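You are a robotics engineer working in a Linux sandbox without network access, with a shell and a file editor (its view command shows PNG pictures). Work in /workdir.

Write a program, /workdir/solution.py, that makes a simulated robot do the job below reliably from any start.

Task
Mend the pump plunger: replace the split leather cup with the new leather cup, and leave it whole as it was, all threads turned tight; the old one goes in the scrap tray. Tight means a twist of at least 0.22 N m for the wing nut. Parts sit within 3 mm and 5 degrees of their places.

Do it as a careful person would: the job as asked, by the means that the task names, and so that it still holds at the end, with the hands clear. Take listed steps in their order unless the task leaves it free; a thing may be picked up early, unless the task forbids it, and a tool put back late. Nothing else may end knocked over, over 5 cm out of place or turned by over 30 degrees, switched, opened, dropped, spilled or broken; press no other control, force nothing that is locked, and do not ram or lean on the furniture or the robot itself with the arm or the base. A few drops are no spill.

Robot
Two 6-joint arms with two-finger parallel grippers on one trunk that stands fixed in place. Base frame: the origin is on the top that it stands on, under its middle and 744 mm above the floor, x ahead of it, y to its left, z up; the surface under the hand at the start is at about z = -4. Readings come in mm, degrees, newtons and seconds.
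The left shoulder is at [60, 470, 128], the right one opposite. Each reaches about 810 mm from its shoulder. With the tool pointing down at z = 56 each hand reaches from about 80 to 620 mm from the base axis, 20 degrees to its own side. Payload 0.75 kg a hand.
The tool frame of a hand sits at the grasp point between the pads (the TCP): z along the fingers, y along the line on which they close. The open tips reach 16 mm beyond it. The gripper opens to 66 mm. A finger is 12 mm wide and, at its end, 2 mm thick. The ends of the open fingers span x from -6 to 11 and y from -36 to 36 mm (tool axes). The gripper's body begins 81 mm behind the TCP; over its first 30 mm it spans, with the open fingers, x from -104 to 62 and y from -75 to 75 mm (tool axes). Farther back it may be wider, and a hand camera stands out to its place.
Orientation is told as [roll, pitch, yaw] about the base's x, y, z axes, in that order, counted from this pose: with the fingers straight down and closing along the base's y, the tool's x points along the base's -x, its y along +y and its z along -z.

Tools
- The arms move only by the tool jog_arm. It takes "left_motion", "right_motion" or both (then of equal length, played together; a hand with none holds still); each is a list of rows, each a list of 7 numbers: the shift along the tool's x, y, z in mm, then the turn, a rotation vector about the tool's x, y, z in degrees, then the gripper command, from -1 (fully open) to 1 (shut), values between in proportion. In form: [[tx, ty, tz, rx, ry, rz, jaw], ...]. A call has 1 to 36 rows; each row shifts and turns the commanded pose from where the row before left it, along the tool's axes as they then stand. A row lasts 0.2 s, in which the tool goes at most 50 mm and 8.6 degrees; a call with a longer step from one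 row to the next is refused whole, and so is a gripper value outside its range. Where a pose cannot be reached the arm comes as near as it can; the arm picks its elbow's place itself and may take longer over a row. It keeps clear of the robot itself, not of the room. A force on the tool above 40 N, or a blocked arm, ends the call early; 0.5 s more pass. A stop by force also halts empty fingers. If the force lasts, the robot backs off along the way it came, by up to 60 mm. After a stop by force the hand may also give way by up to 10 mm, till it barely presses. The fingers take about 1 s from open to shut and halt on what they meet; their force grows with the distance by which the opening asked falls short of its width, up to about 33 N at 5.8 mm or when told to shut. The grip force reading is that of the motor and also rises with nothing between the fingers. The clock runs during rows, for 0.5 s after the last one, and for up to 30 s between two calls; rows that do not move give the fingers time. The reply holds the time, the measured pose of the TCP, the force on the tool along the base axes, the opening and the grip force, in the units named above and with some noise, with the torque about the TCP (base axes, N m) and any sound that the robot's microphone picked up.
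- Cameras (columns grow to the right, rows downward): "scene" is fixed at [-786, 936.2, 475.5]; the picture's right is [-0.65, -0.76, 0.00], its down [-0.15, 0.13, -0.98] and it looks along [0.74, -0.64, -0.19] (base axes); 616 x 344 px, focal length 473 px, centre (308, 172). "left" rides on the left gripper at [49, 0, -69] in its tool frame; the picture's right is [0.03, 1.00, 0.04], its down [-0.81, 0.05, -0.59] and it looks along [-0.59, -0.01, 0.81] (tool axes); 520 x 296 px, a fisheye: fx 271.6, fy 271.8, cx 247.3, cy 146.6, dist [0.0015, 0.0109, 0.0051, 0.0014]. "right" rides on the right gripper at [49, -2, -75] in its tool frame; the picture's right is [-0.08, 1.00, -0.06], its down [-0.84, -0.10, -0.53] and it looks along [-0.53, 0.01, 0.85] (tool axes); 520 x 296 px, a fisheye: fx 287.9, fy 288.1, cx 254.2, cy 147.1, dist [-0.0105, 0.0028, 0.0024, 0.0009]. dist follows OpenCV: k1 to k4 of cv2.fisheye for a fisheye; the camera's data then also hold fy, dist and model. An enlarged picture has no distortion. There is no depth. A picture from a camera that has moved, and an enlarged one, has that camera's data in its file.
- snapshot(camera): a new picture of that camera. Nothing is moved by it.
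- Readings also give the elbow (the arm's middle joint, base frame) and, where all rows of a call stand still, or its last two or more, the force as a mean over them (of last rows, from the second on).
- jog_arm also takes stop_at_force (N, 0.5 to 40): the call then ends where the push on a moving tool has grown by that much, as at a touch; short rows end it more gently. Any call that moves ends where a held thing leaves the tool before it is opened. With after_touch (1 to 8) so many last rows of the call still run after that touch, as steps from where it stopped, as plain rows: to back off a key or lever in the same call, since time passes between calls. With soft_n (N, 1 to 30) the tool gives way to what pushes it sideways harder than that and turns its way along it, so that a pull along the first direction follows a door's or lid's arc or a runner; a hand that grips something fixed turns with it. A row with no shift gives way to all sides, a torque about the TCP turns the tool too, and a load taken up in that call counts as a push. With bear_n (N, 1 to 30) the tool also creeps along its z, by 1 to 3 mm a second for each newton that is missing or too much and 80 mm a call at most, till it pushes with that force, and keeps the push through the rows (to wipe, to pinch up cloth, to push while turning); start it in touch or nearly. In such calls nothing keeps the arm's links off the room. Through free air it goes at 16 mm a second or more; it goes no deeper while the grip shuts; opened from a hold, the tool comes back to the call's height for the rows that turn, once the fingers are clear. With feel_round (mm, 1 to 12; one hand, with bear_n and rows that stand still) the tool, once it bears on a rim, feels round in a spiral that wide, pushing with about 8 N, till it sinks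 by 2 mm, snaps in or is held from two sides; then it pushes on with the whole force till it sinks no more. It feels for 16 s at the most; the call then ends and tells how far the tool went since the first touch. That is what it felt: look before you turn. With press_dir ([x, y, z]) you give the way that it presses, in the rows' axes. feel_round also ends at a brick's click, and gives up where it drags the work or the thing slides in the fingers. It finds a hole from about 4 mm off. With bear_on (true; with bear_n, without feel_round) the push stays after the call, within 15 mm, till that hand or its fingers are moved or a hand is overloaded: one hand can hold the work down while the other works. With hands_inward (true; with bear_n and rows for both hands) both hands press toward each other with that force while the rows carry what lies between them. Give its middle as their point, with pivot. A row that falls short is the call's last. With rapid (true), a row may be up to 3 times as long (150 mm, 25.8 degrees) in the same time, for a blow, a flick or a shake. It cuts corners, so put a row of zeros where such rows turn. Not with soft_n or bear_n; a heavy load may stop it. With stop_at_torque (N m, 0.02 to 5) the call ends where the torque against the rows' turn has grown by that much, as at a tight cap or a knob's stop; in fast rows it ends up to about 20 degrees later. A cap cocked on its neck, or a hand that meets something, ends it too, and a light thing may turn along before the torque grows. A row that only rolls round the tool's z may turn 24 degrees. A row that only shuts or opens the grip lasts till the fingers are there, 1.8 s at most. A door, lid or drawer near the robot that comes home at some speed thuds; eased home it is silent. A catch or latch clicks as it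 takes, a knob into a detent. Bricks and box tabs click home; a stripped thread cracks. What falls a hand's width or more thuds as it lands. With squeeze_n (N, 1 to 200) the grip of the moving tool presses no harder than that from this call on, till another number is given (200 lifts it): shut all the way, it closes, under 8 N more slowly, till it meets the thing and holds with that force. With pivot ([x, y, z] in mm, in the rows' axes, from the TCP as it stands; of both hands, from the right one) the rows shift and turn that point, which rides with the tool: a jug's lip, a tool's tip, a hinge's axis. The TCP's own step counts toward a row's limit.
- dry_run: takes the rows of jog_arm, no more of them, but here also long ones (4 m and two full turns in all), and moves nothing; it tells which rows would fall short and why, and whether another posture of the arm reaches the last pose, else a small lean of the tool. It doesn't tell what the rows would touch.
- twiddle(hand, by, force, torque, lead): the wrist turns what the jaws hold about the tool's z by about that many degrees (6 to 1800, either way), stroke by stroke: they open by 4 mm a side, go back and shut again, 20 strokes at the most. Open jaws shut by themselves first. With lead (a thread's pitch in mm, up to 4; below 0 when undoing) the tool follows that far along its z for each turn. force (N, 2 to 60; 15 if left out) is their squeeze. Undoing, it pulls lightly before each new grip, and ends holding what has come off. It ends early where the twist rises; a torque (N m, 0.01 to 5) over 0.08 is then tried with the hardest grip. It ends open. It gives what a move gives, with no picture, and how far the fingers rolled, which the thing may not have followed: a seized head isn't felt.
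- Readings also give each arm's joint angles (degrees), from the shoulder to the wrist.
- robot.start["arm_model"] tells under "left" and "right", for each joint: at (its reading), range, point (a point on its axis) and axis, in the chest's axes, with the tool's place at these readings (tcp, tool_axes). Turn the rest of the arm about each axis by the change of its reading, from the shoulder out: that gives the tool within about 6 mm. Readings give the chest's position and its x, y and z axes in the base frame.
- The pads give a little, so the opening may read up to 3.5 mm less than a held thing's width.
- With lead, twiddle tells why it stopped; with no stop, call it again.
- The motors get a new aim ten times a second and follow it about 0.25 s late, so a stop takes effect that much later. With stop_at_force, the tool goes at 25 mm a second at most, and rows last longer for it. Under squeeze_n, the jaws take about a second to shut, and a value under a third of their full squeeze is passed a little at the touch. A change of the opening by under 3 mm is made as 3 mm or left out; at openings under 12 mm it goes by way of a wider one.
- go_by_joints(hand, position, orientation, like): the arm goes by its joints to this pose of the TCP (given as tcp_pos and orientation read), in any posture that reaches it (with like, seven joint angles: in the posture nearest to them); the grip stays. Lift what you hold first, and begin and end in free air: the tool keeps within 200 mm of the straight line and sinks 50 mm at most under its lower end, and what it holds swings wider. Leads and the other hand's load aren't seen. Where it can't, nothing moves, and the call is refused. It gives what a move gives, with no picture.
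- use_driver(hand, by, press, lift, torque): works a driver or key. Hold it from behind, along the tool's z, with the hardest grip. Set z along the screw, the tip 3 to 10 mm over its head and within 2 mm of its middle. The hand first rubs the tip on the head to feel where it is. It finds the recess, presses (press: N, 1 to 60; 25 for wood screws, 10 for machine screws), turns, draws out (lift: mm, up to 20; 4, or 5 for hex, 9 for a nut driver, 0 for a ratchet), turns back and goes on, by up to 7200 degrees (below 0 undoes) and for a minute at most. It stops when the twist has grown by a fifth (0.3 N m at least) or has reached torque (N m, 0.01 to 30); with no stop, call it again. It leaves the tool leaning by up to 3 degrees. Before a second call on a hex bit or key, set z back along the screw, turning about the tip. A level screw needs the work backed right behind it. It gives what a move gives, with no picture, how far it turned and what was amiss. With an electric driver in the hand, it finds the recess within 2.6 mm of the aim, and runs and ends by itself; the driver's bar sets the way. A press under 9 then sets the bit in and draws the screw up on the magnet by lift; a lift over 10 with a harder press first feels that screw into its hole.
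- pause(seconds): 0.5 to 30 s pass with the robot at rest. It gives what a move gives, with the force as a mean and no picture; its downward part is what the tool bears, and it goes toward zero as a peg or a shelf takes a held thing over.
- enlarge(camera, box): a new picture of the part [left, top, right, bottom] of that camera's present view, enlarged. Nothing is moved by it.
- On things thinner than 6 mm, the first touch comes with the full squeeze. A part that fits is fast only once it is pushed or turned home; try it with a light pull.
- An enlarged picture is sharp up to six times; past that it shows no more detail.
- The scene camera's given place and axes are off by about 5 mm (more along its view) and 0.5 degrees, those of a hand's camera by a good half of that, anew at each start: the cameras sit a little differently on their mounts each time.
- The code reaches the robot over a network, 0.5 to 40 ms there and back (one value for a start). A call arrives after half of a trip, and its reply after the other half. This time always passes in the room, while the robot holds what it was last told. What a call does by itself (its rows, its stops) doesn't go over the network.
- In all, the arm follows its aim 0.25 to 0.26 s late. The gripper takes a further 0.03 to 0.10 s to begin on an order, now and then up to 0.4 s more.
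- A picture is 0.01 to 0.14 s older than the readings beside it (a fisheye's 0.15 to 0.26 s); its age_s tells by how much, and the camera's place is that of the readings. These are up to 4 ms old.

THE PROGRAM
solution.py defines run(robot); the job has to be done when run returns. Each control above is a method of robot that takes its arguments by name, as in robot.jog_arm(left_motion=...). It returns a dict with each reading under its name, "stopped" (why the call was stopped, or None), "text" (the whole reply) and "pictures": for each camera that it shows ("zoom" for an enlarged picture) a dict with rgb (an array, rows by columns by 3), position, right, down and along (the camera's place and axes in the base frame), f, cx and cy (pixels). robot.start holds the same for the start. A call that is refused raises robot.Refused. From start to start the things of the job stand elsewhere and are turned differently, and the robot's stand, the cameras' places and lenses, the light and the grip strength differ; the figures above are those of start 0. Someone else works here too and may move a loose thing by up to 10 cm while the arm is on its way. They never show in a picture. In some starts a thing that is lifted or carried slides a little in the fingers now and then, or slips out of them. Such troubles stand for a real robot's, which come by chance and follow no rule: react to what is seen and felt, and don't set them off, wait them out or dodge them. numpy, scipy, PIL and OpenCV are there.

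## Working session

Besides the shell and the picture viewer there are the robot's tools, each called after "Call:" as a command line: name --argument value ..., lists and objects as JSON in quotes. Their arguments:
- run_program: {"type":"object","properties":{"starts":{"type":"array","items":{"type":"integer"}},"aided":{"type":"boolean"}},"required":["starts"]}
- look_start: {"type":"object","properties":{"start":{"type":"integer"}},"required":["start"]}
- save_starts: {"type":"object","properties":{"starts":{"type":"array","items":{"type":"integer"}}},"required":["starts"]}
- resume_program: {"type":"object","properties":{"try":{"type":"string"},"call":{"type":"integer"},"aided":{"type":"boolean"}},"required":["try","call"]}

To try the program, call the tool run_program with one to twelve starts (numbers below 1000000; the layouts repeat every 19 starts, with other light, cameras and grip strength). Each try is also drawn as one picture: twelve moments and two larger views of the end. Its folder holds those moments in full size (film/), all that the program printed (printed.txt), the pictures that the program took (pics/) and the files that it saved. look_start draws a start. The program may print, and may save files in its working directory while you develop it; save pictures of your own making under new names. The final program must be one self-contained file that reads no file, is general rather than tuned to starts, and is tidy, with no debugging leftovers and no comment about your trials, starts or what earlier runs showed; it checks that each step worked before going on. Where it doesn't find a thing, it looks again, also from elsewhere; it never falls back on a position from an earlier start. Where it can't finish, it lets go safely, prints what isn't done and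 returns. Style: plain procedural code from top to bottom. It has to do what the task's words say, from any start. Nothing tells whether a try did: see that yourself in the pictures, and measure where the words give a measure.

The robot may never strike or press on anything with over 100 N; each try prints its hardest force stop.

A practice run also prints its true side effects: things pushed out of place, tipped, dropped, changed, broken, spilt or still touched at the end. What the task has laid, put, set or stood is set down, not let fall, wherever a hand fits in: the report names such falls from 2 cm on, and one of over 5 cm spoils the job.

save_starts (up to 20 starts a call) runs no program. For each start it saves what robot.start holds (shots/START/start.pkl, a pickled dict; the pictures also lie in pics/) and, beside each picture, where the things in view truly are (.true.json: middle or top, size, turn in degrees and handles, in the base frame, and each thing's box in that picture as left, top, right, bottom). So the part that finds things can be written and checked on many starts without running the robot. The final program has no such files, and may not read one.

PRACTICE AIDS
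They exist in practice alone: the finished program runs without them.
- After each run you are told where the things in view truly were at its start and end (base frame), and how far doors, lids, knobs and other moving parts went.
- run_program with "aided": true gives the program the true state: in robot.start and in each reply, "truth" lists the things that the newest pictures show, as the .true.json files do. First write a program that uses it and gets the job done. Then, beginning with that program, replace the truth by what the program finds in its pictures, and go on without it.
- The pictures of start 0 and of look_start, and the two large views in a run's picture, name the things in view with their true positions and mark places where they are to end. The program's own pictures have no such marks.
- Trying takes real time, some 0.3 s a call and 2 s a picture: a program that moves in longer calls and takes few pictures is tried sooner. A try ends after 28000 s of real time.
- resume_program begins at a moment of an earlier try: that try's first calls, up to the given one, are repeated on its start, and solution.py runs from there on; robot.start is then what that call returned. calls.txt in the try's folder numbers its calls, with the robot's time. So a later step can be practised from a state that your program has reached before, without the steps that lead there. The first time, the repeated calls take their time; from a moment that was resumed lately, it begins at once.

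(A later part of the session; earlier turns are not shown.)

```bash
cd /workdir && sed -n 760,1160p solution.py
```

```text
        rooms.append(np.where(reached, room, -1000))
        merits.append(np.minimum(rooms[-1], 25) - twist / 30 - abs(bend - 55) / 5 - tilt_left(pose, lying) / 2)
    choice = np.argmax(merits, 0)
    return np.array(rooms)[choice, np.arange(len(places))], yaws[choice]


def ways_to(part):
    """The arm, lean, yaw and room of each way to pick up a part as it lies, the working arm's first."""
    ways = [(arm, lean, yaw, room) for arm in (job.worker, other(job.worker)) for lean in LEANS
            for room, yaw in zip(*approaches(arm, part, lean)) if room > -100]
    if not ways:
        raise Stuck(f"the {part.name} lies out of reach")
    return ways


def free_place(part, hands):
    """A place on the bare bench, near the plunger, where each of the (arm, lean) can hold the part; and the room there."""
    places = plane(*AREA, 14, job.bench).reshape(-1, 3)
    around = np.minimum(clearance(places, part), length(places - job.foot) - 90) - 36
    plates = np.min([abs(places - arm.points[0])[:, :2].max(1) for arm in job.arms], 0)
    usable = (around > 0) & (plates > 145)
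    places, room = places[usable], around[usable] + 8
    if not len(places):
        raise Stuck("there is no room on the bench for the " + part.name)
    for arm, lean in hands:
        room = np.minimum(room, approaches(arm, part, lean, places)[0])
    choice = np.argmax(np.minimum(room, 26) - length(places - job.foot) / 60 - length(places - hands[0][0].points[0]) / 80)
    return places[choice], room[choice]


# ---------------------------------------------------------------- moving about

CARRY_HEIGHT = 232.0  # of the TCP above the bench
HAND_DOWN = (20, -18, 92, 0, 107, 0)  # joint angles of an arm that waits at its own side
HAND_LEVEL = (35, -20, 130, 0, -35, 0)


def aloft(pose):
    return raised(pose, job.bench + CARRY_HEIGHT - pose[2, 3])


def rise(arm):
    """Go up to the carrying height; beside the plunger in small steps."""
    now = true_pose(arm)
    if off_axis(now) < 20 and now[2, 3] < on_rod(STUD_TOP)[2] + TIP:
        creep(arm, raised(now, on_rod(STUD_TOP)[2] + 35 - now[2, 3]), 6, 20)
    if now[2, 3] < job.bench + 50:
        move(arm, raised(now, 45), 12, 15)
    if true_pose(arm)[2, 3] < job.bench + CARRY_HEIGHT - 15:
        move(arm, aloft(now), 12)


def travel(arm, goal, within=3.0):
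    """Go to a pose by way of the carrying height."""
    miss = difference(goal, true_pose(arm))
    if length(miss[:2]) > 15 or length(miss[3:]) > 20:
        rise(arm)
        if goal[2, 3] < job.bench + CARRY_HEIGHT - 5:
            move(arm, aloft(goal), 8)
    if true_pose(arm)[2, 3] > goal[2, 3] + 40:
        move(arm, raised(goal, 12), 12, 25)
    if not move(arm, goal, within, 20):
        raise Stuck(f"the {arm.name} hand does not get to where it has to")


def park(arm):
    travel(arm, station(arm, 275, 400, 320, -20, 0), 12)


def use(arm):
    """Make way for an arm."""
    park(other(arm))
    return arm


def creep(arm, goal, step, push=5.0, play=0.0):
    """Go straight up or down to goal in small steps, holding its line to within play.

    Ends early where the force against the way exceeds the joints' friction by push. Tells how far short it ended.
    """
    goal = reachable(arm, goal)
    miss, waited = difference(goal, true_pose(arm)), 0
    way = 1 if miss[2] > 0 else -1
    for _ in range(90):
        if way * miss[2] < 0.5 or waited > 10:
            break
        ahead = min(step, 0.45 * way * miss[2] + 0.5 + waited / 2)
        aside = 0.7 * miss[:2] * max(0, 1 - play / (length(miss[:2]) + 1e-6))
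        shift(arm, np.r_[aside, way * ahead, 0.3 * miss[3:]])
        left, miss = miss[2], difference(goal, true_pose(arm))
        went, force = way * (left - miss[2]), -way * job.reading[arm.name + "_wrist_force"][2]
        if force > np.median(arm.friction[way][-25:]) + push + 2 * (went > 0.7 * ahead):
            break
        waited = waited + 1 if went < 0.25 * ahead else 0
        if went > 2:
            arm.friction[way].append(force)
    return way * miss[2]


def open_to(arm, opening):
    arm.jaw = max(-1.0, 1 - 2 * opening / OPENING)
    jog(arm, [np.zeros(6)] * 2)


def shut(arm, squeeze=FULL_SQUEEZE):
    arm.jaw = 1.0
    jog(arm, [np.zeros(6)] * (2 if squeeze == FULL_SQUEEZE else 14), squeeze_n=squeeze)


# ---------------------------------------------------------------- handling the parts

def part_outline(part, pose):
    rod = [("rod", (job.foot[2] - pose[2, 3]) / job.scale)] if off_axis(pose) < 6 and tilt_of(pose) < 10 else []
    return outline_of([(part.shape, 0)], job.scale, rod)


def see(arm, part, pose, reach, tilt=0):
    """Look at a part that should be within reach of this pose, and within that tilt; its pose and how well it fits."""
    view = look(arm, carry(pose, 8 * UP), 1.25 * radius_of(part) + reach[0])
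    outline, spin = part_outline(part, pose), 14 * (part.shape == "nut")
    found, score = fit([view], outline, pose, [*reach, 0, 0, spin])
    if tilt:
        tilted, better = best(fit([view], outline, start, [5, 4, 5, tilt, tilt, spin]) for start in (pose, found))
        if better > score + 0.05:
            return tilted, better
    return found, score


def measure_hold(arm):
    """Measure where the held part sits in the fingers; tells whether it sits there as it should."""
    part, tool = arm.held, true_pose(arm)
    pose, score = see(arm, part, tool @ arm.hold, [8, 2.5, 9], 18)
    if score < SEEN or not -6 < gap(arm) - width(part) < 4:
        return False
    arm.hold, part.pose = np.linalg.inv(tool) @ pose, pose
    return True


def check_hold(arm):
    if not measure_hold(arm):
        raise Stuck(f"the {arm.held.name} does not sit in the fingers as it should")


def take(arm, part):
    """Count the part between the shut fingers as held."""
    hold = np.linalg.inv(true_pose(arm)) @ part.pose
    arm.held, part.place = part, "hand"
    arm.hold = hold @ frame(turn=(heading(hold[1]) - 90) * UP)
    arm.hold[1, 3] = 0
    check_hold(arm)


def let_go(arm, place):
    part, pose = arm.held, true_pose(arm) @ arm.hold
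    part.pose, part.place, arm.held = frame(pose[:3, 3], yaw_of(pose) * UP), place, None
    open_to(arm, width(part) + 12)


def holding_at(arm, at, yaw):
    """The tool's pose that stands the held part at a place, as nearly upright as the hand can lean."""
    tipped = frame(turn=(0, righting(arm.hold)[1], 0))
    corners = [(side * radius, 0, height) for radius, height in SECTIONS[arm.held.shape] for side in (-1, 1)]
    corners += [(0, *corner) for corner in WING if arm.held.shape == "nut"]
    return frame(at, yaw * UP) @ raised(tipped, -job.scale * carry(tipped, corners)[:, 2].min()) @ np.linalg.inv(arm.hold)


def pick_up(arm, part, lean=0):
    yaw = approaches(arm, part, lean)[1][0]
    plan = grasp(part, part.pose, yaw, lean)
    job.failed_grasps.append(plan)  # struck off again once the part is held
    open_to(arm, width(part) + 16)
    travel(arm, raised(plan, 32), 4)
    pose, score = see(arm, part, part.pose, [9, 9, 9], 12) if part.place == "askew" else see(arm, part, part.pose, [12, 12, 4])
    if score < SEEN:
        raise Stuck(f"the {part.name} is not where it was")
    part.pose = pose
    if part.shape == "nut":
        yaw += wrap(yaw_of(pose) - yaw, 180)
    goal = grasp(part, pose, yaw, lean)
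    if creep(arm, raised(goal, max(0, job.bench + 1.5 - carry(goal, FINGER)[:, 2].min())), 4) > 3:
        raise Stuck(f"the fingers do not get down to the {part.name}")
    shut(arm, CUP_SQUEEZE if part.shape == "cup" else FULL_SQUEEZE)
    take(arm, part)
    job.failed_grasps.pop()
    if off_axis(pose) < 20:
        creep(arm, raised(true_pose(arm), on_rod(STUD_TOP)[2] + 25 - pose[2, 3]), 5, 15, play=1.5)
    else:
        move(arm, raised(true_pose(arm), 30), 8, 8)
    check_hold(arm)


def lower(arm, at):
    """Bring the held part down on a place till it touches."""
    yaw = approaches(arm, arm.held, righting(arm.hold)[0], at + 30 * UP * in_tray(at))[1][0]
    travel(arm, holding_at(arm, at + 34 * UP, yaw), 4)
    sits_well = measure_hold(arm)
    if creep(arm, holding_at(arm, at - 2 * UP, yaw), 4, 4, play=1.5) > 7 and sits_well:
        job.clutter.append((*at[:2], 45, 30))
        raise Stuck(f"something is in the way where the {arm.held.name} should be laid")


def set_down(arm, at, place):
    part = arm.held
    lower(arm, at)
    let_go(arm, place)
    move(arm, raised(true_pose(arm), 30), 8, 8)
    pose, score = see(arm, part, part.pose, [8, 8, 5])
    if score < SEEN or part.tumbled:
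        raise Stuck(f"the {part.name} does not stand where it was set down")
    part.pose = pose


def place_aside(arm, then):
    """A free place for the held part, where each (arm, lean) of then can take it up again."""
    return free_place(arm.held, [(arm, righting(arm.hold)[0]), *then])[0]


def lay_aside(arm, then=()):
    set_down(arm, place_aside(arm, then), "bench")


def tip_over(arm):
    """Set the edge of a part that is held far from upright on the bench, and push it over toward its right side."""
    lower(arm, place_aside(arm, [(arm, LEAN_RANGE[0])]))
    shut(arm, CUP_SQUEEZE)
    shift(arm, np.r_[-18 * (true_pose(arm) @ arm.hold)[:2, 2], -5, 0, 0, 0], 3)
    let_go(arm, "askew")
    rise(arm)


def above_rod(arm):
    travel(use(arm), pointing_down(on_rod(STUD_TOP) + (TIP + 28) * UP, facing(arm, job.foot)))


def is_on_rod(arm, part):
    above_rod(arm)
    seat = frame(on_rod(part.seat))
    pose, score = see(arm, part, seat, [5, 5, 9])
    if score > SEEN:
        part.pose = pose if length(pose[:3, 3] - seat[:3, 3]) > 4 else seat
    return score > SEEN


def clings(arm, cup):
    """Whether this cup has come along, stuck to the underside of the held part."""
    part = arm.held
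    outline = outline_of([("cup", 0)], job.scale, [(part.shape, part.seat - cup.seat)])
    below = part.pose @ frame((cup.seat - part.seat) * job.scale * UP)
    score = fit([look(arm, part.pose[:3, 3], 45)], outline, below, [1.5] * 3)[1]
    return score > SEEN


def hold_back(arm, cup):
    """Keep a clinging cup on the rod with the other hand, while this one lifts its part away."""
    helper, height = other(arm), 119
    yaw = facing(arm, job.foot) + 135 * arm.side  # turns this hand's camera bracket away from the other hand
    move(arm, holding_at(arm, on_rod(STUD_TOP) + 20 * UP, yaw_of(true_pose(arm))))
    move(arm, holding_at(arm, on_rod(STUD_TOP) + 20 * UP, yaw))
    creep(arm, holding_at(arm, on_rod(height + arm.held.seat - cup.seat), yaw), 2.5)
    beside = leaning(on_rod(height + 6), facing(helper, job.foot), 80) @ frame((-3, 0, -10))
    near, far = beside @ frame(-45 * UP), raised(beside @ frame(-100 * UP), 70)
    open_to(helper, OPENING)
    swing(helper, HAND_LEVEL)
    try:
        move(helper, far, 10)
        move(helper, near, 3, 15)
        rest = [(part.shape, part.seat) for part in job.parts if part.place == "rod" and part is not cup]
        outline = outline_of([("cup", height)], job.scale, [("rod", 0), *rest])
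        pose, score = fit([look(helper, on_rod(height), 55)], outline, frame(job.foot), [14, 14, 10])
        if score > SEEN:
            move(helper, frame(pose[:3, 3] - job.foot) @ beside, 2, 4, tries=3)
            open_to(helper, width(cup) - 5)
            creep(arm, raised(true_pose(arm), 12), 3, 10, play=0.4)
    finally:
        open_to(helper, OPENING)
        move(helper, near, 8, 15)
        move(helper, far, 10)
        swing(helper, HAND_LEVEL)
        swing(helper, HAND_DOWN)


def take_off(arm, part):
    below = max((rest for rest in job.parts if rest.place == "rod" and rest is not part), key=lambda rest: rest.seat, default=None)
    open_to(arm, OPENING)
    if not is_on_rod(arm, part):
        raise Stuck(f"the {part.name} is not to be seen on the rod")
    open_to(arm, width(part) + 12)
    if creep(arm, grasp(part, part.pose, facing(arm, job.foot)), 5) > 3:
        raise Stuck(f"the fingers do not get down to the {part.name}")
    shut(arm)
    take(arm, part)
    for _ in range(3):
        if creep(arm, holding_at(arm, on_rod(STUD_TOP) + 12 * UP, yaw_of(true_pose(arm))), 5, 15, play=0.4) > 3:
            break
        if part.shape == "cup":
            shut(arm, CUP_SQUEEZE)
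        check_hold(arm)
        if not (below and below.shape == "cup" and clings(arm, below)):
            return
        hold_back(arm, below)
    put_on(arm, part)
    raise Stuck(f"the {part.name} does not come off the rod by itself")


def lower_onto_rod(arm, seat, yaw):
    """Thread the held part on the rod, down to a seat; where it catches, try a little to each side."""
    part = arm.held
    travel(arm, holding_at(arm, on_rod(STUD_TOP) + 20 * UP, yaw))
    check_hold(arm)
    for aside in [(0, 0), (0, 0), (1.3, 0), (-1.3, 0), (0, 1.3), (0, -1.3)]:
        creep(arm, holding_at(arm, on_rod(seat) + (*aside, -1.5), yaw), 2.5 if seat < 140 else 1.6)
        check_hold(arm)
        if part.pose[2, 3] < on_rod(seat)[2] + 3.5:
            return
        creep(arm, raised(true_pose(arm), 7), 3, 15)
    raise Stuck(f"the {part.name} does not go down the rod")


def put_on(arm, part):
    lower_onto_rod(arm, part.seat, facing(arm, job.foot))
    let_go(arm, "rod")
    creep(arm, raised(true_pose(arm), 20), 6, 15)
    part.pose, score = see(arm, part, frame(on_rod(part.seat)), [3, 3, 6])
    if score < SEEN or part.pose[2, 3] > on_rod(part.seat)[2] + 3.5:
        raise Stuck(f"the {part.name} does not sit on its seat")


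# ---------------------------------------------------------------- the plunger and its wing nut

ROLL_LIMIT = 168.0
SNUG, TIGHT = 0.25, 1.1  # N m as read at the wrist, which includes all friction


def lowered(parts, by):
    return [(name, height - by) for name, height in parts]


def measure_plunger(arm):
    """Look at the plunger from all round, for its axis and its size."""
    top, views = on_rod(NUT_SEAT), []
    for yaw, lean in ((-115, 0), (115, 0), (0, 25), (0, 0)):
        travel(arm, leaning(top + 68 * UP, facing(arm, top) + yaw, lean), 6)
        views.append(look(arm, top - 20 * UP, 52))
    pose, reach = frame(top), 10
    for step in (0.012, 0.003):
        fits = [(*fit(views, outline_of(lowered(STACK[2:5], NUT_SEAT), scale, [("nut", 0)]), pose, [reach] * 3), scale)
                for scale in job.scale + step * np.arange(-3, 4)]
        (pose, score, job.scale), reach = best(fits), 2
    job.foot = pose[:3, 3] - NUT_SEAT * job.scale * UP
    if score < 0.35 or abs(job.foot[2] - job.bench) > 7:
        raise Stuck("the plunger could not be measured")


def see_nut(arm, nut):
    """Measure the nut on its stud or, once it is free, on top of it; tells whether it is there."""
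    view = look(arm, on_rod(NUT_SEAT + 6), 40)
    seat = fit([view], outline_of(lowered(STACK[2:5], NUT_SEAT), job.scale, [("nut", 2)]), frame(on_rod(NUT_SEAT)), [3, 3, 1.5])[0]
    outline = outline_of([("nut", 0)], job.scale)
    pose, score = best(fit([view], outline, seat @ frame(5 * UP, yaw * UP), [2, 2, 9, 0, 0, 16]) for yaw in range(0, 180, 12))
    if score < SEEN:
        pose, score = see(arm, nut, nut.pose, [9, 9, 9], 14)
    if score > SEEN:
        nut.pose, nut.rise = pose, (pose[2, 3] - seat[2, 3]) / job.scale
    return score > SEEN


def before_stroke(arm, nut, way, behind):
    """The tool's pose round the nut, so far behind its wings, from which the wrist has room to turn it that way."""
    yaw = facing(arm, job.foot) + 0.95 * way * (ROLL_LIMIT - 92) - 0.05 * wrist_roll(arm)
    return grasp(nut, nut.pose, yaw + wrap(yaw_of(nut.pose) + way * behind - yaw, 180))


def take_wings(arm, nut, way, by_tips):
    """Pinch the nut across its wing tips or, for more twist than that gives, put the fingers behind the wings."""
    behind = 0 if by_tips else 68
    open_to(arm, OPENING)
    roll(arm, roll_at(arm, before_stroke(arm, nut, way, behind)) - wrist_roll(arm))
    for _ in range(4):
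        if not see_nut(arm, nut):
            raise Stuck("the wing nut is not on its stud")
        goal = before_stroke(arm, nut, way, behind)
        miss = difference(goal, true_pose(arm))
        if miss[2] < -8:
            move(arm, raised(goal, -miss[2]), 3)
            creep(arm, goal, 5)
        elif move(arm, goal, 1.8, tries=3) and length(miss[3:]) < 30:
            return shut(arm) if by_tips else open_to(arm, 26 * job.scale)
    raise Stuck("the fingers do not get to the wing nut")


def stroke(arm, nut, way, by_tips):
    """Turn the nut by up to half a turn, down its stud for way 1 and up for -1; tells whether it got snug."""
    start, play = wrist_roll(arm), 0 if by_tips else 25
    angle = way * min(180 + play, ROLL_LIMIT - way * start)
    stopped = roll(arm, angle, 20 if by_tips else 8, **dict(stop_at_torque=SNUG) if way > 0 else {})
    turned = wrist_roll(arm) - start - way * play
    nut.pose, nut.rise = nut.pose @ frame(-PITCH * turned / 360 * UP, -turned * UP), nut.rise - PITCH * turned / 360
    return "torque" in stopped


def lifts_off(arm, nut):
```

```bash
cd /workdir && sed -n 1160,1530p solution.py
```

```text
def lifts_off(arm, nut):
    """Pull lightly at the pinched nut, and tell whether it comes along."""
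    if abs(gap(arm) - width(nut)) > 3 or not see_nut(arm, nut):
        return False
    start = true_pose(arm)
    pulled = 6 - creep(arm, raised(start, 6), 2, 6)
    pose = see(arm, nut, raised(nut.pose, pulled / 2), [2, 2, abs(pulled) / 2 + 3], 14)[0]
    if pulled > 2.5 and pose[2, 3] - nut.pose[2, 3] > pulled / 2:
        nut.pose = pose
        take(arm, nut)
        return True
    if pulled > 1:
        creep(arm, start, 2, 3)
    return False


def unscrew(arm, nut):
    above_rod(arm)
    if not see_nut(arm, nut):
        raise Stuck("the wing nut is not to be seen on its stud")
    for _ in range(30):
        by_tips = nut.rise > 1.2
        take_wings(arm, nut, -1, by_tips)
        stroke(arm, nut, -1, by_tips)
        if nut.rise > 6 and lifts_off(arm, nut):
            creep(arm, raised(true_pose(arm), 15), 5, 15)
            return check_hold(arm)
    raise Stuck("the wing nut does not come off")


def start_thread(arm, nut):
    """Set the held nut on the stud and turn it till a light pull shows that the thread has caught."""
    for _ in range(3):
        yaw = facing(arm, job.foot) + 155
        lower_onto_rod(arm, NUT_SEAT + 8, yaw)
        for turn in range(0, 320, 40):
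            miss = difference(holding_at(arm, on_rod(NUT_SEAT), yaw - turn - 40), true_pose(arm))
            shift(arm, np.r_[0.7 * miss[:2], -0.2, 40 * read_pose(arm)[:3, 2]])
        arm.held, nut.place = None, "rod"
        if not lifts_off(arm, nut):
            return
    raise Stuck("the wing nut's thread does not catch")


def tighten(arm):
    """Turn the snug nut on in small steps till it is tight, the fingers slip or the wrist's range ends; tells the greatest twist."""
    twists = [0]
    while wrist_roll(arm) < ROLL_LIMIT and len(twists) < 45 and max(twists) - 0.5 < twists[-1] < TIGHT:
        roll(arm, 2.5, 1)
        twists.append(job.reading[arm.name + "_torque"][2])
    return max(twists)


def screw_on(arm, nut):
    start_thread(arm, nut)
    snug, enough = False, TIGHT
    for _ in range(30):
        by_tips = nut.rise > 1.9 and not snug
        take_wings(arm, nut, 1, by_tips)
        snug = snug or stroke(arm, nut, 1, by_tips)
        if snug and nut.rise > 2.8:
            raise Stuck("the wing nut binds before it is down")
        if snug and not by_tips:
            twist = tighten(arm)
            if twist >= enough:
                return open_to(arm, OPENING)
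            snug = twist > 2 * SNUG
            enough = 0.7 * TIGHT if snug else enough
    raise Stuck("the wing nut does not get tight")


# ---------------------------------------------------------------- looking over the bench

def sweep(arm, stations):
    """A wide view from each of the stations."""
    views = []
    for place in stations:
        move(arm, station(arm, *place), 10, 45)
        views.append(look(arm, carry(true_pose(arm), (-50, 0, 300)), 250))
    park(arm)
    return views


def overview():
    for arm in job.arms:
        park(arm)
    return [view for arm in job.arms for view in sweep(arm, job.stations)]


def map_bench(views):
    bare, cells = bare_bench(views), plane(*AREA, CELL, job.bench)
    for at, radius in [(job.foot, 125), (job.tray[:3, 3], 115), *[(on_bench(part.pose[:3, 3]), 55) for part in job.parts]]:
        bare |= length(cells - at) < radius
    bare = ndimage.binary_closing(bare, iterations=8)
    job.bare = CELL * (ndimage.distance_transform_edt(bare) - ndimage.distance_transform_edt(~bare))


def find_fingertips(arm):
    """Find where the middle between the fingertips lies in the axes of the hand's camera."""
    fits = []
    open_to(arm, 46)
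    for place in job.stations:
        move(arm, station(arm, *place), 10, 45)
        view = look(arm, carry(true_pose(arm), TIP * UP), 45)
        pose, score = fit([view], finger_outline, tool_of(view), [14, 14, 14, 0, 0, 2])
        fits.append((carry(np.linalg.inv(view.pose) @ pose, TIP * UP), score))
        if score > 0.85:
            break
    open_to(arm, OPENING)
    park(arm)
    arm.tips, score = best(fits)
    if score < 0.6:
        raise Stuck(f"the {arm.name} camera does not show its fingers")


def survey(new):
    """Calibrate the arms and find the plunger, the tray, the new cup and the free parts of the bench."""
    job.views, job.matches, job.parts = [], [], [new]
    for arm in job.arms:
        arm.errors = np.zeros(19)
        find_fingertips(arm)
    views = job.first_views = overview()
    calibrate(views)
    if not (find_plunger(views) and find_tray(views)):
        raise Stuck("the plunger and the scrap tray are not both to be seen")
    new.pose, score = standing(new, views)
    if score < SEEN:
        raise Stuck("the new cup is not to be seen")
    map_bench(views)
    close_views = []
    for arm in job.arms:
        places = plane((120, 150), (330, 340), 10, job.bench + 110).reshape(-1, 3)
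        x, y, z = places[clearance(places * [1, arm.side, 1], None).argmax()]
        stations = [(x, y, z + 40, 50, 0), (x, y, z, -40, 12), (x, y, z - 25, -110, 0), (x, y, z - 5, -170, 0), (x, y, z - 30, -60, -10)]
        travel(arm, station(arm, *stations[0]), 10)
        close_views += sweep(arm, stations)
    calibrate(close_views)
    job.foot[2] = job.tray[2, 3] = new.pose[2, 3] = job.bench
    job.worker = min(job.arms, key=lambda arm: length(job.foot - arm.points[0]))
    measure_plunger(job.worker)


def get_bearings(new):
    """Survey the bench; where that fails, again from other places."""
    for aside in ASIDES:
        job.stations = STATIONS + aside
        try:
            return survey(new)
        except Stuck as trouble:
            print("Looking again:", trouble)
            for arm in job.arms:
                park(arm)
    raise Stuck("the work is not to be found")


def look_round(spots, radius):
    """For each of the spots, views of it from the stations that show it best; these differ a little each time."""
    places = STATIONS + next(job.asides)
    stops = [(arm, station(arm, *place)) for arm in job.arms for place in places]
    ahead = np.array([carry(np.linalg.inv(pose @ arm.mount), spots) for arm, pose in stops])
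    distances = length(ahead) + 1000 * (abs(ahead[..., :2]) > ahead[..., 2:] * [1.1, 0.6]).any(-1)
    views = [[] for _ in spots]
    for (arm, pose), wanted in zip(stops, distances < np.minimum(np.sort(distances, 0)[6], 600)):
        for index in np.flatnonzero(wanted):
            rise(use(arm))
            move(arm, pose, 10, 45)
            views[index].append(look(arm, spots[index], radius))
    return views


def look_for_tray():
    if not (find_tray(look_round([job.tray[:3, 3]], 150)[0]) or find_tray(overview())):
        raise Stuck("the scrap tray is nowhere to be seen")


def look_for(part):
    """Find a part anew, however it lies: where its shape shows, where the bench has changed, or on the rod."""
    for arm in job.arms:
        open_to(arm, OPENING)
    views = overview()
    spots = [(spot, 36) for spot in [carry(standing(part, views)[0], 8 * UP), *changed_spots(part, views)]]
    if off_axis(part.pose) < 60:
        spots.append((on_rod(part.seat + 8), STUD_TOP + 10 - part.seat))
    rounds = look_round([spot + above / 2 * UP for spot, above in spots], 75)
    rounds = [views_of(spot, views) for (spot, _), views in zip(spots, rounds)]
    fits = [locate(part, views, spot, above) for (spot, above), views in zip(spots, rounds) if len(views) > 1]
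    fits = [(pose, min(score, SURE) - length(pose[:2, 3] - part.pose[:2, 3]) / 10000) for pose, score in fits if score > SEEN]
    if not fits:
        raise Stuck(f"the {part.name} is nowhere to be seen")
    pose = best(fits)[0]
    part.pose, part.place, part.tumbled = pose, "askew", tilt_of(pose) > 55
    if tilt_of(pose) < 10:
        part.pose = frame(pose[:3, 3], yaw_of(pose) * UP)
        if pose[2, 3] < job.bench + 7:
            part.place = "bench"
        elif off_axis(pose) < 4 and pose[2, 3] < on_rod(part.seat + (11 if part.shape == "nut" else 4))[2]:
            part.place = "rod"


def bears_part(arm):
    """Whether the hand holds a part that would fall if it were let go."""
    if not arm.held or gap(arm) < width(arm.held) - 8:
        return False
    pose = true_pose(arm) @ arm.hold
    return pose[2, 3] > (on_rod(arm.held.seat)[2] if off_axis(pose) < 6 else job.bench) + 9


def find_again(part):
    """After a step has gone wrong, get the hands clear and find out where the part is now."""
    for arm in job.arms:
        if bears_part(arm):
            return rise(arm)
        if arm.held:
            let_go(arm, "askew")
        elif arm.jaw > -1:
            open_to(arm, width(part) + 12)
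        rise(arm)
    look_for(part)


# ---------------------------------------------------------------- the job

def stand_up(part):
    """Take a part that lies askew, and put it down on the bench nearer to upright."""
    enough = 40 if part.tumbled else 0
    ways = [((arm, lean), min(room, 20) - LEANS[lean] - max(tilt_left(grasp(part, part.pose, yaw, lean), part.pose), enough) / 2)
            for arm, lean, yaw, room in ways_to(part)]
    arm, lean = best(ways)[0]
    pick_up(use(arm), part, lean)
    if part.tumbled:
        tip_over(arm)
        look_for(part)
    else:
        lay_aside(arm, [(job.worker, 0)])


def fetch(arm, part):
    """Get a part from the bench into this arm's hand, by way of a better place where that is needed."""
    if approaches(arm, part, 0)[0] < 10:
        first, lean = best_hand(part, [(arm, 0)])
        if first is not arm or lean:
            pick_up(use(first), part, lean)
            lay_aside(first, [(arm, 0)])
    pick_up(use(arm), part)


def best_hand(part, then):
    """The arm and lean that have the most room to pick up a part and lay it where the next hand can take it."""
    return best(((arm, lean), min(room, free_place(part, [(arm, lean), *then])[1], 20) - LEANS[lean])
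                for arm, lean, _, room in ways_to(part))[0]


def scrap(part):
    floor = job.tray[:3, 3] + 4 * UP
    ways = [(arm, lean) for arm in job.arms for lean in LEANS if approaches(arm, part, lean, floor + 30 * UP)[0] > 0]
    if not ways:
        raise Stuck("the scrap tray is out of reach")
    direct = [(arm, lean) for arm, lean in ways if arm is job.worker and not lean]
    arm, lean = max(direct or ways, key=lambda way: min(free_place(part, [(job.worker, 0), way])[1], 20) - LEANS[way[1]])
    if part.place != "hand" and approaches(arm, part, lean)[0] < 10:
        fetch(job.worker, part)
    if part.place == "hand" and (arm is not job.worker or lean):
        lay_aside(job.worker, [(arm, lean)])
    if part.place != "hand":
        pick_up(use(arm), part, lean)
    set_down(arm, floor, "tray")
    look_for_tray()
    if not in_tray(part.pose[:3, 3]):
        raise Stuck(f"the {part.name} lies beside the tray")


def bring(part, place):
    """Bring a part to the bench, the tray or the rod, starting over from wherever it is after a mishap."""
    worker, in_doubt = job.worker, False
    for _ in range(12):
        try:
            if in_doubt:
                find_again(part)
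                if place == "tray":
                    look_for_tray()
                in_doubt = False
            for arm in job.arms:
                if arm.held:
                    lay_aside(arm, [(worker, 0)])
            if part.place == "askew":
                stand_up(part)
                continue
            if part.place == "rod":
                (unscrew if part.shape == "nut" else take_off)(worker, part)
            if place == "tray":
                scrap(part)
            elif place == "rod":
                if not worker.held:
                    fetch(worker, part)
                (screw_on if part.shape == "nut" else put_on)(worker, part)
            elif worker.held:
                lay_aside(worker)
            return
        except Stuck as mishap:
            print("Starting over:", mishap)
            in_doubt = True
    raise Stuck(f"the {part.name} does not get to the {place}")


def shade(view, cup):
    """How light the top of a cup is in a view."""
    spots = [carry(frame(turn=yaw * UP), (20, 0, 15.5)) for yaw in range(0, 360, 6)]
    pixels = project(view, carry(cup.pose, job.scale * np.array([spots])))
    return np.median(sample(view.rgb, pixels)[sample(view.clear, pixels) > 0][:, 0])


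def is_split(cup, sound_shade):
    """The split cup is blackened with wear; a sound one is as light as the new one."""
    if not is_on_rod(job.worker, cup):
        look_for(cup)
        above_rod(job.worker)
    found = shade(look(job.worker, cup.pose[:3, 3] + 15 * UP, 40), cup)
    return found < 0.48 * sound_shade


def mend(to_do):
    new = SimpleNamespace(name="new cup", shape="cup", seat=0, place="bench", tumbled=False)
    get_bearings(new)
    sound_shade = np.median([shade(view, new) for view in views_of(new.pose[:3, 3] + 15 * UP, job.first_views)])
    names = ["lower cup", "spacer", "upper cup", "follower", "collar", "wing nut"]
    stack = [SimpleNamespace(name=name, shape=shape, seat=seat, place="rod", tumbled=False, rise=0.0, pose=frame(on_rod(seat)))
             for name, (shape, seat) in zip(names, STACK)]
    job.parts += stack
    laid_aside = []
    for part in stack[::-1]:
        if part.shape == "cup" and (part is stack[0] or is_split(part, sound_shade)):
            break
        bring(part, "bench")
        laid_aside.insert(0, part)
    bring(part, "tray")
    to_do.pop(0)
    new.seat = part.seat
    for part in [new, *laid_aside[:-1]]:
        bring(part, "rod")
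    to_do.pop(0)
    bring(laid_aside[-1], "rod")
    to_do.pop(0)


def clear_away(arm):
    """Set down what the hand holds, and get it out of the way."""
    for _ in range(3):
        try:
            if bears_part(arm):
                lay_aside(arm)
            arm.held = None
            open_to(arm, OPENING)
            return park(arm)
        except (Stuck, job.robot.Refused) as trouble:
            print(f"The {arm.name} hand is not clear yet: {trouble}.")


def run(robot):
    vars(job).update(robot=robot, reading=robot.start, bench=-4.0, foot=np.zeros(3), clutter=[], failed_grasps=[], asides=cycle(ASIDES))
    job.arms = [make_arm("left"), make_arm("right")]
    to_do = ["put the split cup in the scrap tray", "build up the plunger with the new cup", "turn the wing nut tight"]
    try:
        mend(to_do)
    except (Stuck, robot.Refused) as trouble:
        print(f"Giving up: {trouble}. Not done: {'; '.join(to_do)}.")
    for arm in job.arms:
        clear_away(arm)
```

Call:
run_program --starts '[160,161,162,163,164,165,166,167,168,169,170,171]' --aided false

```text
start 160: the program ran to its end; ended at 1478 s after 1309 calls; force stops 0; side effects: none; picture: runs/052_start160/film.png
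truly, at the start (base frame, mm): leather cup middle [286.0, 231.0, 2.0], turned -9.0 degrees; brass spacer middle [276.0, 25.0, 100.0], turned -88.0 degrees; leather cup middle [276.0, 25.0, 105.0], turned -88.0 degrees; brass follower middle [276.0, 25.0, 120.0], turned -88.0 degrees; steel collar middle [276.0, 25.0, 132.0], turned -88.0 degrees; wing nut middle [276.0, 25.0, 147.0], turned 128.0 degrees; split leather cup middle [276.0, 25.0, 84.0], turned -88.0 degrees; scrap top [253.0, -235.0, -1.0], turned -106.0 degrees; scrap tray middle [253.0, -235.0, 9.0], turned -106.0 degrees; plunger leaflet middle [556.0, 55.0, 127.0], turned -80.0 degrees
truly, at the end (base frame, mm): leather cup middle [276.0, 25.0, 84.0], turned -29.0 degrees; brass spacer middle [276.0, 25.0, 100.0], turned -93.0 degrees; leather cup middle [276.0, 26.0, 105.0], turned 44.0 degrees; brass follower middle [276.0, 25.0, 120.0], turned -50.0 degrees; steel collar middle [276.0, 25.0, 131.0], turned -73.0 degrees; wing nut middle [276.0, 25.0, 146.0], turned -77.0 degrees; split leather cup middle [247.0, -231.0, 7.0], turned -53.0 degrees; scrap top [249.0, -231.0, -1.0], turned -107.0 degrees; scrap tray middle [249.0, -231.0, 9.0], turned -107.0 degrees
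Starting over: the follower is not where it was

start 161: the program ran to its end; ended at 1043 s after 894 calls; force stops 0; side effects: none; picture: runs/052_start161/film.png
truly, at the start (base frame, mm): leather cup middle [218.0, 75.0, 86.0], turned -89.0 degrees; leather cup middle [244.0, 192.0, -2.0], turned 93.0 degrees; brass follower middle [218.0, 75.0, 124.0], turned -89.0 degrees; steel collar middle [218.0, 75.0, 137.0], turned -89.0 degrees; wing nut middle [218.0, 75.0, 153.0], turned -11.0 degrees; split leather cup middle [218.0, 75.0, 108.0], turned -89.0 degrees; scrap top [158.0, -166.0, -6.0], turned -54.0 degrees; plunger leaflet middle [509.0, 213.0, 129.0], turned -98.0 degrees
truly, at the end (base frame, mm): leather cup middle [218.0, 74.0, 86.0], turned -89.0 degrees; brass spacer middle [218.0, 74.0, 103.0], turned -89.0 degrees; leather cup middle [218.0, 75.0, 108.0], turned -35.0 degrees; brass follower middle [218.0, 75.0, 124.0], turned -74.0 degrees; steel collar middle [217.0, 74.0, 137.0], turned -90.0 degrees; wing nut middle [218.0, 75.0, 153.0], turned 33.0 degrees; split leather cup middle [156.0, -167.0, 2.0], turned 54.0 degrees; scrap top [158.0, -166.0, -6.0], turned -54.0 degrees; plunger leaflet middle [509.0, 213.0, 129.0], turned -98.0 degrees; scrap tray middle [158.0, -166.0, 2.0], turned -54.0 degrees

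start 162: the program ran to its end; ended at 1288 s after 1145 calls; force stops 0; side effects: none; picture: runs/052_start162/film.png
truly, at the start (base frame, mm): leather cup middle [270.0, 193.0, 0.0], turned 141.0 degrees; brass spacer middle [180.0, 42.0, 99.0], turned -83.0 degrees; leather cup middle [180.0, 42.0, 103.0], turned -83.0 degrees; brass follower middle [180.0, 42.0, 118.0], turned -83.0 degrees; steel collar middle [180.0, 42.0, 130.0], turned -83.0 degrees; wing nut middle [180.0, 42.0, 146.0], turned 46.0 degrees; split leather cup middle [180.0, 42.0, 83.0], turned -83.0 degrees; scrap top [96.0, -214.0, -4.0], turned -118.0 degrees; plunger leaflet middle [443.0, 103.0, 122.0], turned -86.0 degrees; scrap tray middle [96.0, -214.0, 5.0], turned -118.0 degrees
truly, at the end (base frame, mm): leather cup middle [180.0, 43.0, 83.0], turned 110.0 degrees; brass spacer middle [180.0, 42.0, 99.0], turned -83.0 degrees; leather cup middle [180.0, 43.0, 103.0], turned -68.0 degrees; brass follower middle [180.0, 42.0, 118.0], turned -83.0 degrees; steel collar middle [179.0, 42.0, 130.0], turned -84.0 degrees; wing nut middle [180.0, 42.0, 145.0], turned 108.0 degrees; split leather cup middle [95.0, -213.0, 4.0], turned 66.0 degrees; scrap top [96.0, -213.0, -4.0], turned -118.0 degrees; scrap tray middle [96.0, -213.0, 5.0], turned -118.0 degrees; plunger leaflet middle [443.0, 103.0, 122.0], turned -86.0 degrees

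start 163: the program ran to its end; ended at 1470 s after 1303 calls; force stops 0; side effects: none; picture: runs/052_start163/film.png
truly, at the start (base frame, mm): leather cup middle [183.0, 56.0, 3.0], turned 49.0 degrees; leather cup middle [265.0, 163.0, 120.0], turned -84.0 degrees; brass follower middle [265.0, 163.0, 137.0], turned -84.0 degrees; steel collar middle [265.0, 163.0, 150.0], turned -84.0 degrees; wing nut middle [265.0, 163.0, 169.0], turned -77.0 degrees; split leather cup middle [265.0, 163.0, 97.0], turned -84.0 degrees; scrap top [313.0, -134.0, -2.0], turned -60.0 degrees; plunger leaflet middle [554.0, 250.0, 134.0], turned -99.0 degrees
truly, at the end (base frame, mm): leather cup middle [265.0, 163.0, 97.0], turned -22.0 degrees; brass spacer middle [265.0, 162.0, 115.0], turned -86.0 degrees; leather cup middle [265.0, 163.0, 120.0], turned -39.0 degrees; brass follower middle [266.0, 163.0, 137.0], turned -85.0 degrees; steel collar middle [265.0, 163.0, 150.0], turned -86.0 degrees; wing nut middle [265.0, 163.0, 167.0], turned 123.0 degrees; split leather cup middle [313.0, -135.0, 7.0], turned 17.0 degrees; scrap top [313.0, -134.0, -2.0], turned -60.0 degrees; plunger leaflet middle [554.0, 250.0, 134.0], turned -99.0 degrees; scrap tray middle [313.0, -134.0, 7.0], turned -60.0 degrees
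Starting over: the lower cup is not where it was

start 164: the program ran to its end; ended at 1219 s after 993 calls; force stops 0; side effects: none; picture: runs/052_start164/film.png
truly, at the start (base frame, mm): leather cup middle [261.0, 8.0, 97.0], turned -95.0 degrees; leather cup middle [304.0, 105.0, 5.0], turned 139.0 degrees; brass follower middle [261.0, 8.0, 137.0], turned -95.0 degrees; steel collar middle [261.0, 8.0, 150.0], turned -95.0 degrees; wing nut middle [261.0, 8.0, 169.0], turned 100.0 degrees; split leather cup middle [261.0, 8.0, 120.0], turned -95.0 degrees; scrap top [158.0, -144.0, 0.0], turned -112.0 degrees; scrap tray middle [158.0, -144.0, 8.0], turned -112.0 degrees; plunger leaflet middle [533.0, 78.0, 133.0], turned -91.0 degrees
truly, at the end (base frame, mm): leather cup middle [261.0, 8.0, 97.0], turned -94.0 degrees; brass spacer middle [261.0, 8.0, 115.0], turned -94.0 degrees; leather cup middle [261.0, 8.0, 120.0], turned 13.0 degrees; brass follower middle [261.0, 7.0, 137.0], turned -94.0 degrees; steel collar middle [261.0, 7.0, 150.0], turned -110.0 degrees; wing nut middle [261.0, 8.0, 167.0], turned 42.0 degrees; split leather cup middle [158.0, -147.0, 8.0], turned 31.0 degrees; scrap top [158.0, -144.0, 0.0], turned -112.0 degrees; scrap tray middle [158.0, -144.0, 8.0], turned -112.0 degrees
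Starting over: the collar is not where it was

start 165: the program ran to its end; ended at 2489 s after 1795 calls; force stops 0; side effects: none; picture: runs/052_start165/film.png
truly, at the start (base frame, mm): leather cup middle [120.0, 89.0, 85.0], turned -93.0 degrees; brass spacer middle [120.0, 89.0, 101.0], turned -93.0 degrees; leather cup middle [18.0, 181.0, 4.0], turned -17.0 degrees; brass follower middle [120.0, 89.0, 121.0], turned -93.0 degrees; steel collar middle [120.0, 89.0, 132.0], turned -93.0 degrees; wing nut middle [120.0, 89.0, 147.0], turned -93.0 degrees; split leather cup middle [120.0, 89.0, 106.0], turned -93.0 degrees; scrap top [164.0, -215.0, 0.0], turned -104.0 degrees; plunger leaflet middle [320.0, 88.0, 121.0], turned -82.0 degrees; shed mug middle [540.0, -540.0, 48.0], turned 11.0 degrees; scrap tray middle [164.0, -215.0, 8.0], turned -104.0 degrees
truly, at the end (base frame, mm): 
Starting over: the upper cup is not where it was
Starting over: stopped in row 5 (right hand): the held thing left the tool; the commanded pose is now the measured one
Starting over: the fingers do not get down to the upper cup
Starting over: the fingers do not get down to the upper cup
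Starting over: the fingers do not get down to the upper cup
Starting over: the fingers do not get down to the upper cup
Starting over: the fingers do not get down to the upper cup
Starting over: the fingers do not get down to the upper cup
Starting over: the fingers do not get down to the upper cup
Starting over: the upper cup does not sit in the fingers as it should
Starting over: the upper cup does not stand where it was set down
Giving up: the upper cup does not get to the tray. Not done: put the split cup in the scrap tray; build up the plunger with the new cup; turn the wing nut tight.

start 166: the program ran to its end; ended at 1252 s after 1035 calls; force stops 0; side effects: none; picture: runs/052_start166/film.png
truly, at the start (base frame, mm): leather cup middle [261.0, 42.0, 85.0], turned -90.0 degrees; leather cup middle [311.0, 125.0, 3.0], turned -17.0 degrees; brass follower middle [261.0, 42.0, 120.0], turned -90.0 degrees; steel collar middle [261.0, 42.0, 132.0], turned -90.0 degrees; wing nut middle [261.0, 42.0, 148.0], turned -12.0 degrees; split leather cup middle [261.0, 42.0, 105.0], turned -90.0 degrees; scrap top [127.0, -130.0, -1.0], turned -118.0 degrees; plunger leaflet middle [502.0, -79.0, 127.0], turned -87.0 degrees; scrap tray middle [127.0, -130.0, 7.0], turned -118.0 degrees
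truly, at the end (base frame, mm): leather cup middle [261.0, 41.0, 85.0], turned -91.0 degrees; brass spacer middle [261.0, 41.0, 101.0], turned -91.0 degrees; leather cup middle [261.0, 42.0, 105.0], turned -40.0 degrees; brass follower middle [260.0, 41.0, 120.0], turned -94.0 degrees; steel collar middle [260.0, 42.0, 132.0], turned -92.0 degrees; wing nut middle [261.0, 42.0, 147.0], turned -73.0 degrees; split leather cup middle [127.0, -132.0, 6.0], turned 154.0 degrees; scrap top [127.0, -130.0, -1.0], turned -118.0 degrees; scrap tray middle [127.0, -130.0, 7.0], turned -118.0 degrees
Starting over: the new cup is not where it was

start 167: the program ran to its end; ended at 1066 s after 906 calls; force stops 0; side effects: none; picture: runs/052_start167/film.png
truly, at the start (base frame, mm): leather cup middle [108.0, -71.0, 93.0], turned 89.0 degrees; brass spacer middle [108.0, -71.0, 110.0], turned 89.0 degrees; leather cup middle [9.0, -146.0, 4.0], turned 107.0 degrees; brass follower middle [108.0, -71.0, 131.0], turned 89.0 degrees; steel collar middle [108.0, -71.0, 144.0], turned 89.0 degrees; wing nut middle [108.0, -71.0, 160.0], turned 89.0 degrees; split leather cup middle [108.0, -71.0, 115.0], turned 89.0 degrees; scrap top [193.0, 135.0, 1.0], turned 100.0 degrees
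truly, at the end (base frame, mm): leather cup middle [108.0, -71.0, 93.0], turned 89.0 degrees; brass spacer middle [108.0, -71.0, 110.0], turned 89.0 degrees; leather cup middle [108.0, -72.0, 115.0], turned -33.0 degrees; brass follower middle [109.0, -71.0, 131.0], turned 88.0 degrees; steel collar middle [108.0, -72.0, 144.0], turned 83.0 degrees; wing nut middle [108.0, -71.0, 160.0], turned -138.0 degrees; split leather cup middle [195.0, 137.0, 9.0], turned 65.0 degrees; scrap top [197.0, 135.0, 1.0], turned 100.0 degrees; scrap tray middle [197.0, 135.0, 9.0], turned 100.0 degrees

start 168: the program ran to its end; ended at 1288 s after 1177 calls; force stops 0; side effects: none; picture: runs/052_start168/film.png
truly, at the start (base frame, mm): leather cup middle [142.0, 113.0, 3.0], turned -90.0 degrees; leather cup middle [244.0, 147.0, 107.0], turned -91.0 degrees; brass follower middle [244.0, 147.0, 122.0], turned -91.0 degrees; steel collar middle [244.0, 147.0, 134.0], turned -91.0 degrees; wing nut middle [244.0, 147.0, 151.0], turned -14.0 degrees; split leather cup middle [244.0, 147.0, 86.0], turned -91.0 degrees; scrap top [211.0, -141.0, -1.0], turned -80.0 degrees; plunger leaflet middle [505.0, 12.0, 132.0], turned -103.0 degrees
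truly, at the end (base frame, mm): leather cup middle [244.0, 148.0, 86.0], turned 11.0 degrees; brass spacer middle [243.0, 147.0, 102.0], turned -91.0 degrees; leather cup middle [243.0, 148.0, 107.0], turned -90.0 degrees; brass follower middle [243.0, 147.0, 122.0], turned -90.0 degrees; steel collar middle [244.0, 148.0, 134.0], turned -91.0 degrees; wing nut middle [244.0, 147.0, 149.0], turned -112.0 degrees; split leather cup middle [210.0, -142.0, 7.0], turned -120.0 degrees; scrap top [211.0, -141.0, -1.0], turned -80.0 degrees; scrap tray middle [211.0, -141.0, 7.0], turned -80.0 degrees

start 169: the program ran to its end; ended at 1296 s after 1049 calls; force stops 0; side effects: none; picture: runs/052_start169/film.png
truly, at the start (base frame, mm): leather cup middle [246.0, 51.0, 93.0], turned -86.0 degrees; leather cup middle [170.0, 154.0, 5.0], turned 145.0 degrees; brass follower middle [246.0, 51.0, 132.0], turned -86.0 degrees; steel collar middle [246.0, 51.0, 144.0], turned -86.0 degrees; wing nut middle [246.0, 51.0, 161.0], turned -158.0 degrees; split leather cup middle [246.0, 51.0, 116.0], turned -86.0 degrees; scrap top [302.0, -110.0, 1.0], turned -111.0 degrees; scrap tray middle [302.0, -110.0, 9.0], turned -111.0 degrees; plunger leaflet middle [491.0, -23.0, 127.0], turned -87.0 degrees
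truly, at the end (base frame, mm): leather cup middle [246.0, 51.0, 93.0], turned -86.0 degrees; brass spacer middle [246.0, 51.0, 110.0], turned -86.0 degrees; leather cup middle [246.0, 52.0, 115.0], turned 169.0 degrees; brass follower middle [245.0, 51.0, 131.0], turned -86.0 degrees; steel collar middle [245.0, 52.0, 144.0], turned -87.0 degrees; wing nut middle [246.0, 51.0, 160.0], turned -116.0 degrees; split leather cup middle [298.0, -113.0, 9.0], turned -90.0 degrees; scrap top [302.0, -110.0, 1.0], turned -111.0 degrees; scrap tray middle [302.0, -110.0, 9.0], turned -111.0 degrees
Starting over: the upper cup is not where it was
Starting over: stopped in row 6 (left hand): the held thing left the tool; the commanded pose is now the measured one

start 170: the program ran to its end; ended at 1267 s after 1166 calls; force stops 0; side effects: none; picture: runs/052_start170/film.png
truly, at the start (base frame, mm): leather cup middle [317.0, 176.0, 8.0], turned 84.0 degrees; brass spacer middle [266.0, 39.0, 119.0], turned -88.0 degrees; leather cup middle [266.0, 39.0, 124.0], turned -88.0 degrees; brass follower middle [266.0, 39.0, 141.0], turned -88.0 degrees; steel collar middle [266.0, 39.0, 155.0], turned -88.0 degrees; wing nut middle [266.0, 39.0, 172.0], turned -88.0 degrees; split leather cup middle [266.0, 39.0, 101.0], turned -88.0 degrees; scrap top [141.0, -131.0, 3.0], turned -114.0 degrees; plunger leaflet middle [538.0, -25.0, 138.0], turned -94.0 degrees; scrap tray middle [141.0, -131.0, 12.0], turned -114.0 degrees
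truly, at the end (base frame, mm): leather cup middle [266.0, 39.0, 101.0], turned 79.0 degrees; brass spacer middle [266.0, 38.0, 119.0], turned -88.0 degrees; leather cup middle [266.0, 39.0, 124.0], turned -88.0 degrees; brass follower middle [266.0, 39.0, 141.0], turned -89.0 degrees; steel collar middle [266.0, 40.0, 155.0], turned -93.0 degrees; wing nut middle [266.0, 39.0, 172.0], turned 2.0 degrees; split leather cup middle [142.0, -131.0, 12.0], turned -24.0 degrees; scrap top [141.0, -131.0, 3.0], turned -114.0 degrees; scrap tray middle [141.0, -131.0, 12.0], turned -114.0 degrees

start 171: the program ran to its end; ended at 1305 s after 1161 calls; force stops 0; side effects: none; picture: runs/052_start171/film.png
truly, at the start (base frame, mm): leather cup middle [121.0, 127.0, 4.0], turned -16.0 degrees; leather cup middle [207.0, -36.0, 113.0], turned -91.0 degrees; brass follower middle [207.0, -36.0, 129.0], turned -91.0 degrees; steel collar middle [207.0, -36.0, 141.0], turned -91.0 degrees; wing nut middle [207.0, -36.0, 157.0], turned 32.0 degrees; split leather cup middle [207.0, -36.0, 91.0], turned -91.0 degrees; scrap top [156.0, -165.0, 0.0], turned -71.0 degrees; scrap tray middle [156.0, -165.0, 8.0], turned -71.0 degrees; plunger leaflet middle [489.0, -58.0, 124.0], turned -82.0 degrees
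truly, at the end (base frame, mm): leather cup middle [207.0, -36.0, 91.0], turned -20.0 degrees; leather cup middle [207.0, -36.0, 113.0], turned -90.0 degrees; brass follower middle [208.0, -36.0, 128.0], turned -91.0 degrees; steel collar middle [206.0, -36.0, 141.0], turned -91.0 degrees; wing nut middle [207.0, -36.0, 157.0], turned -22.0 degrees; split leather cup middle [157.0, -168.0, 8.0], turned -87.0 degrees; scrap top [156.0, -165.0, 0.0], turned -71.0 degrees; scrap tray middle [156.0, -165.0, 8.0], turned -71.0 degrees
```

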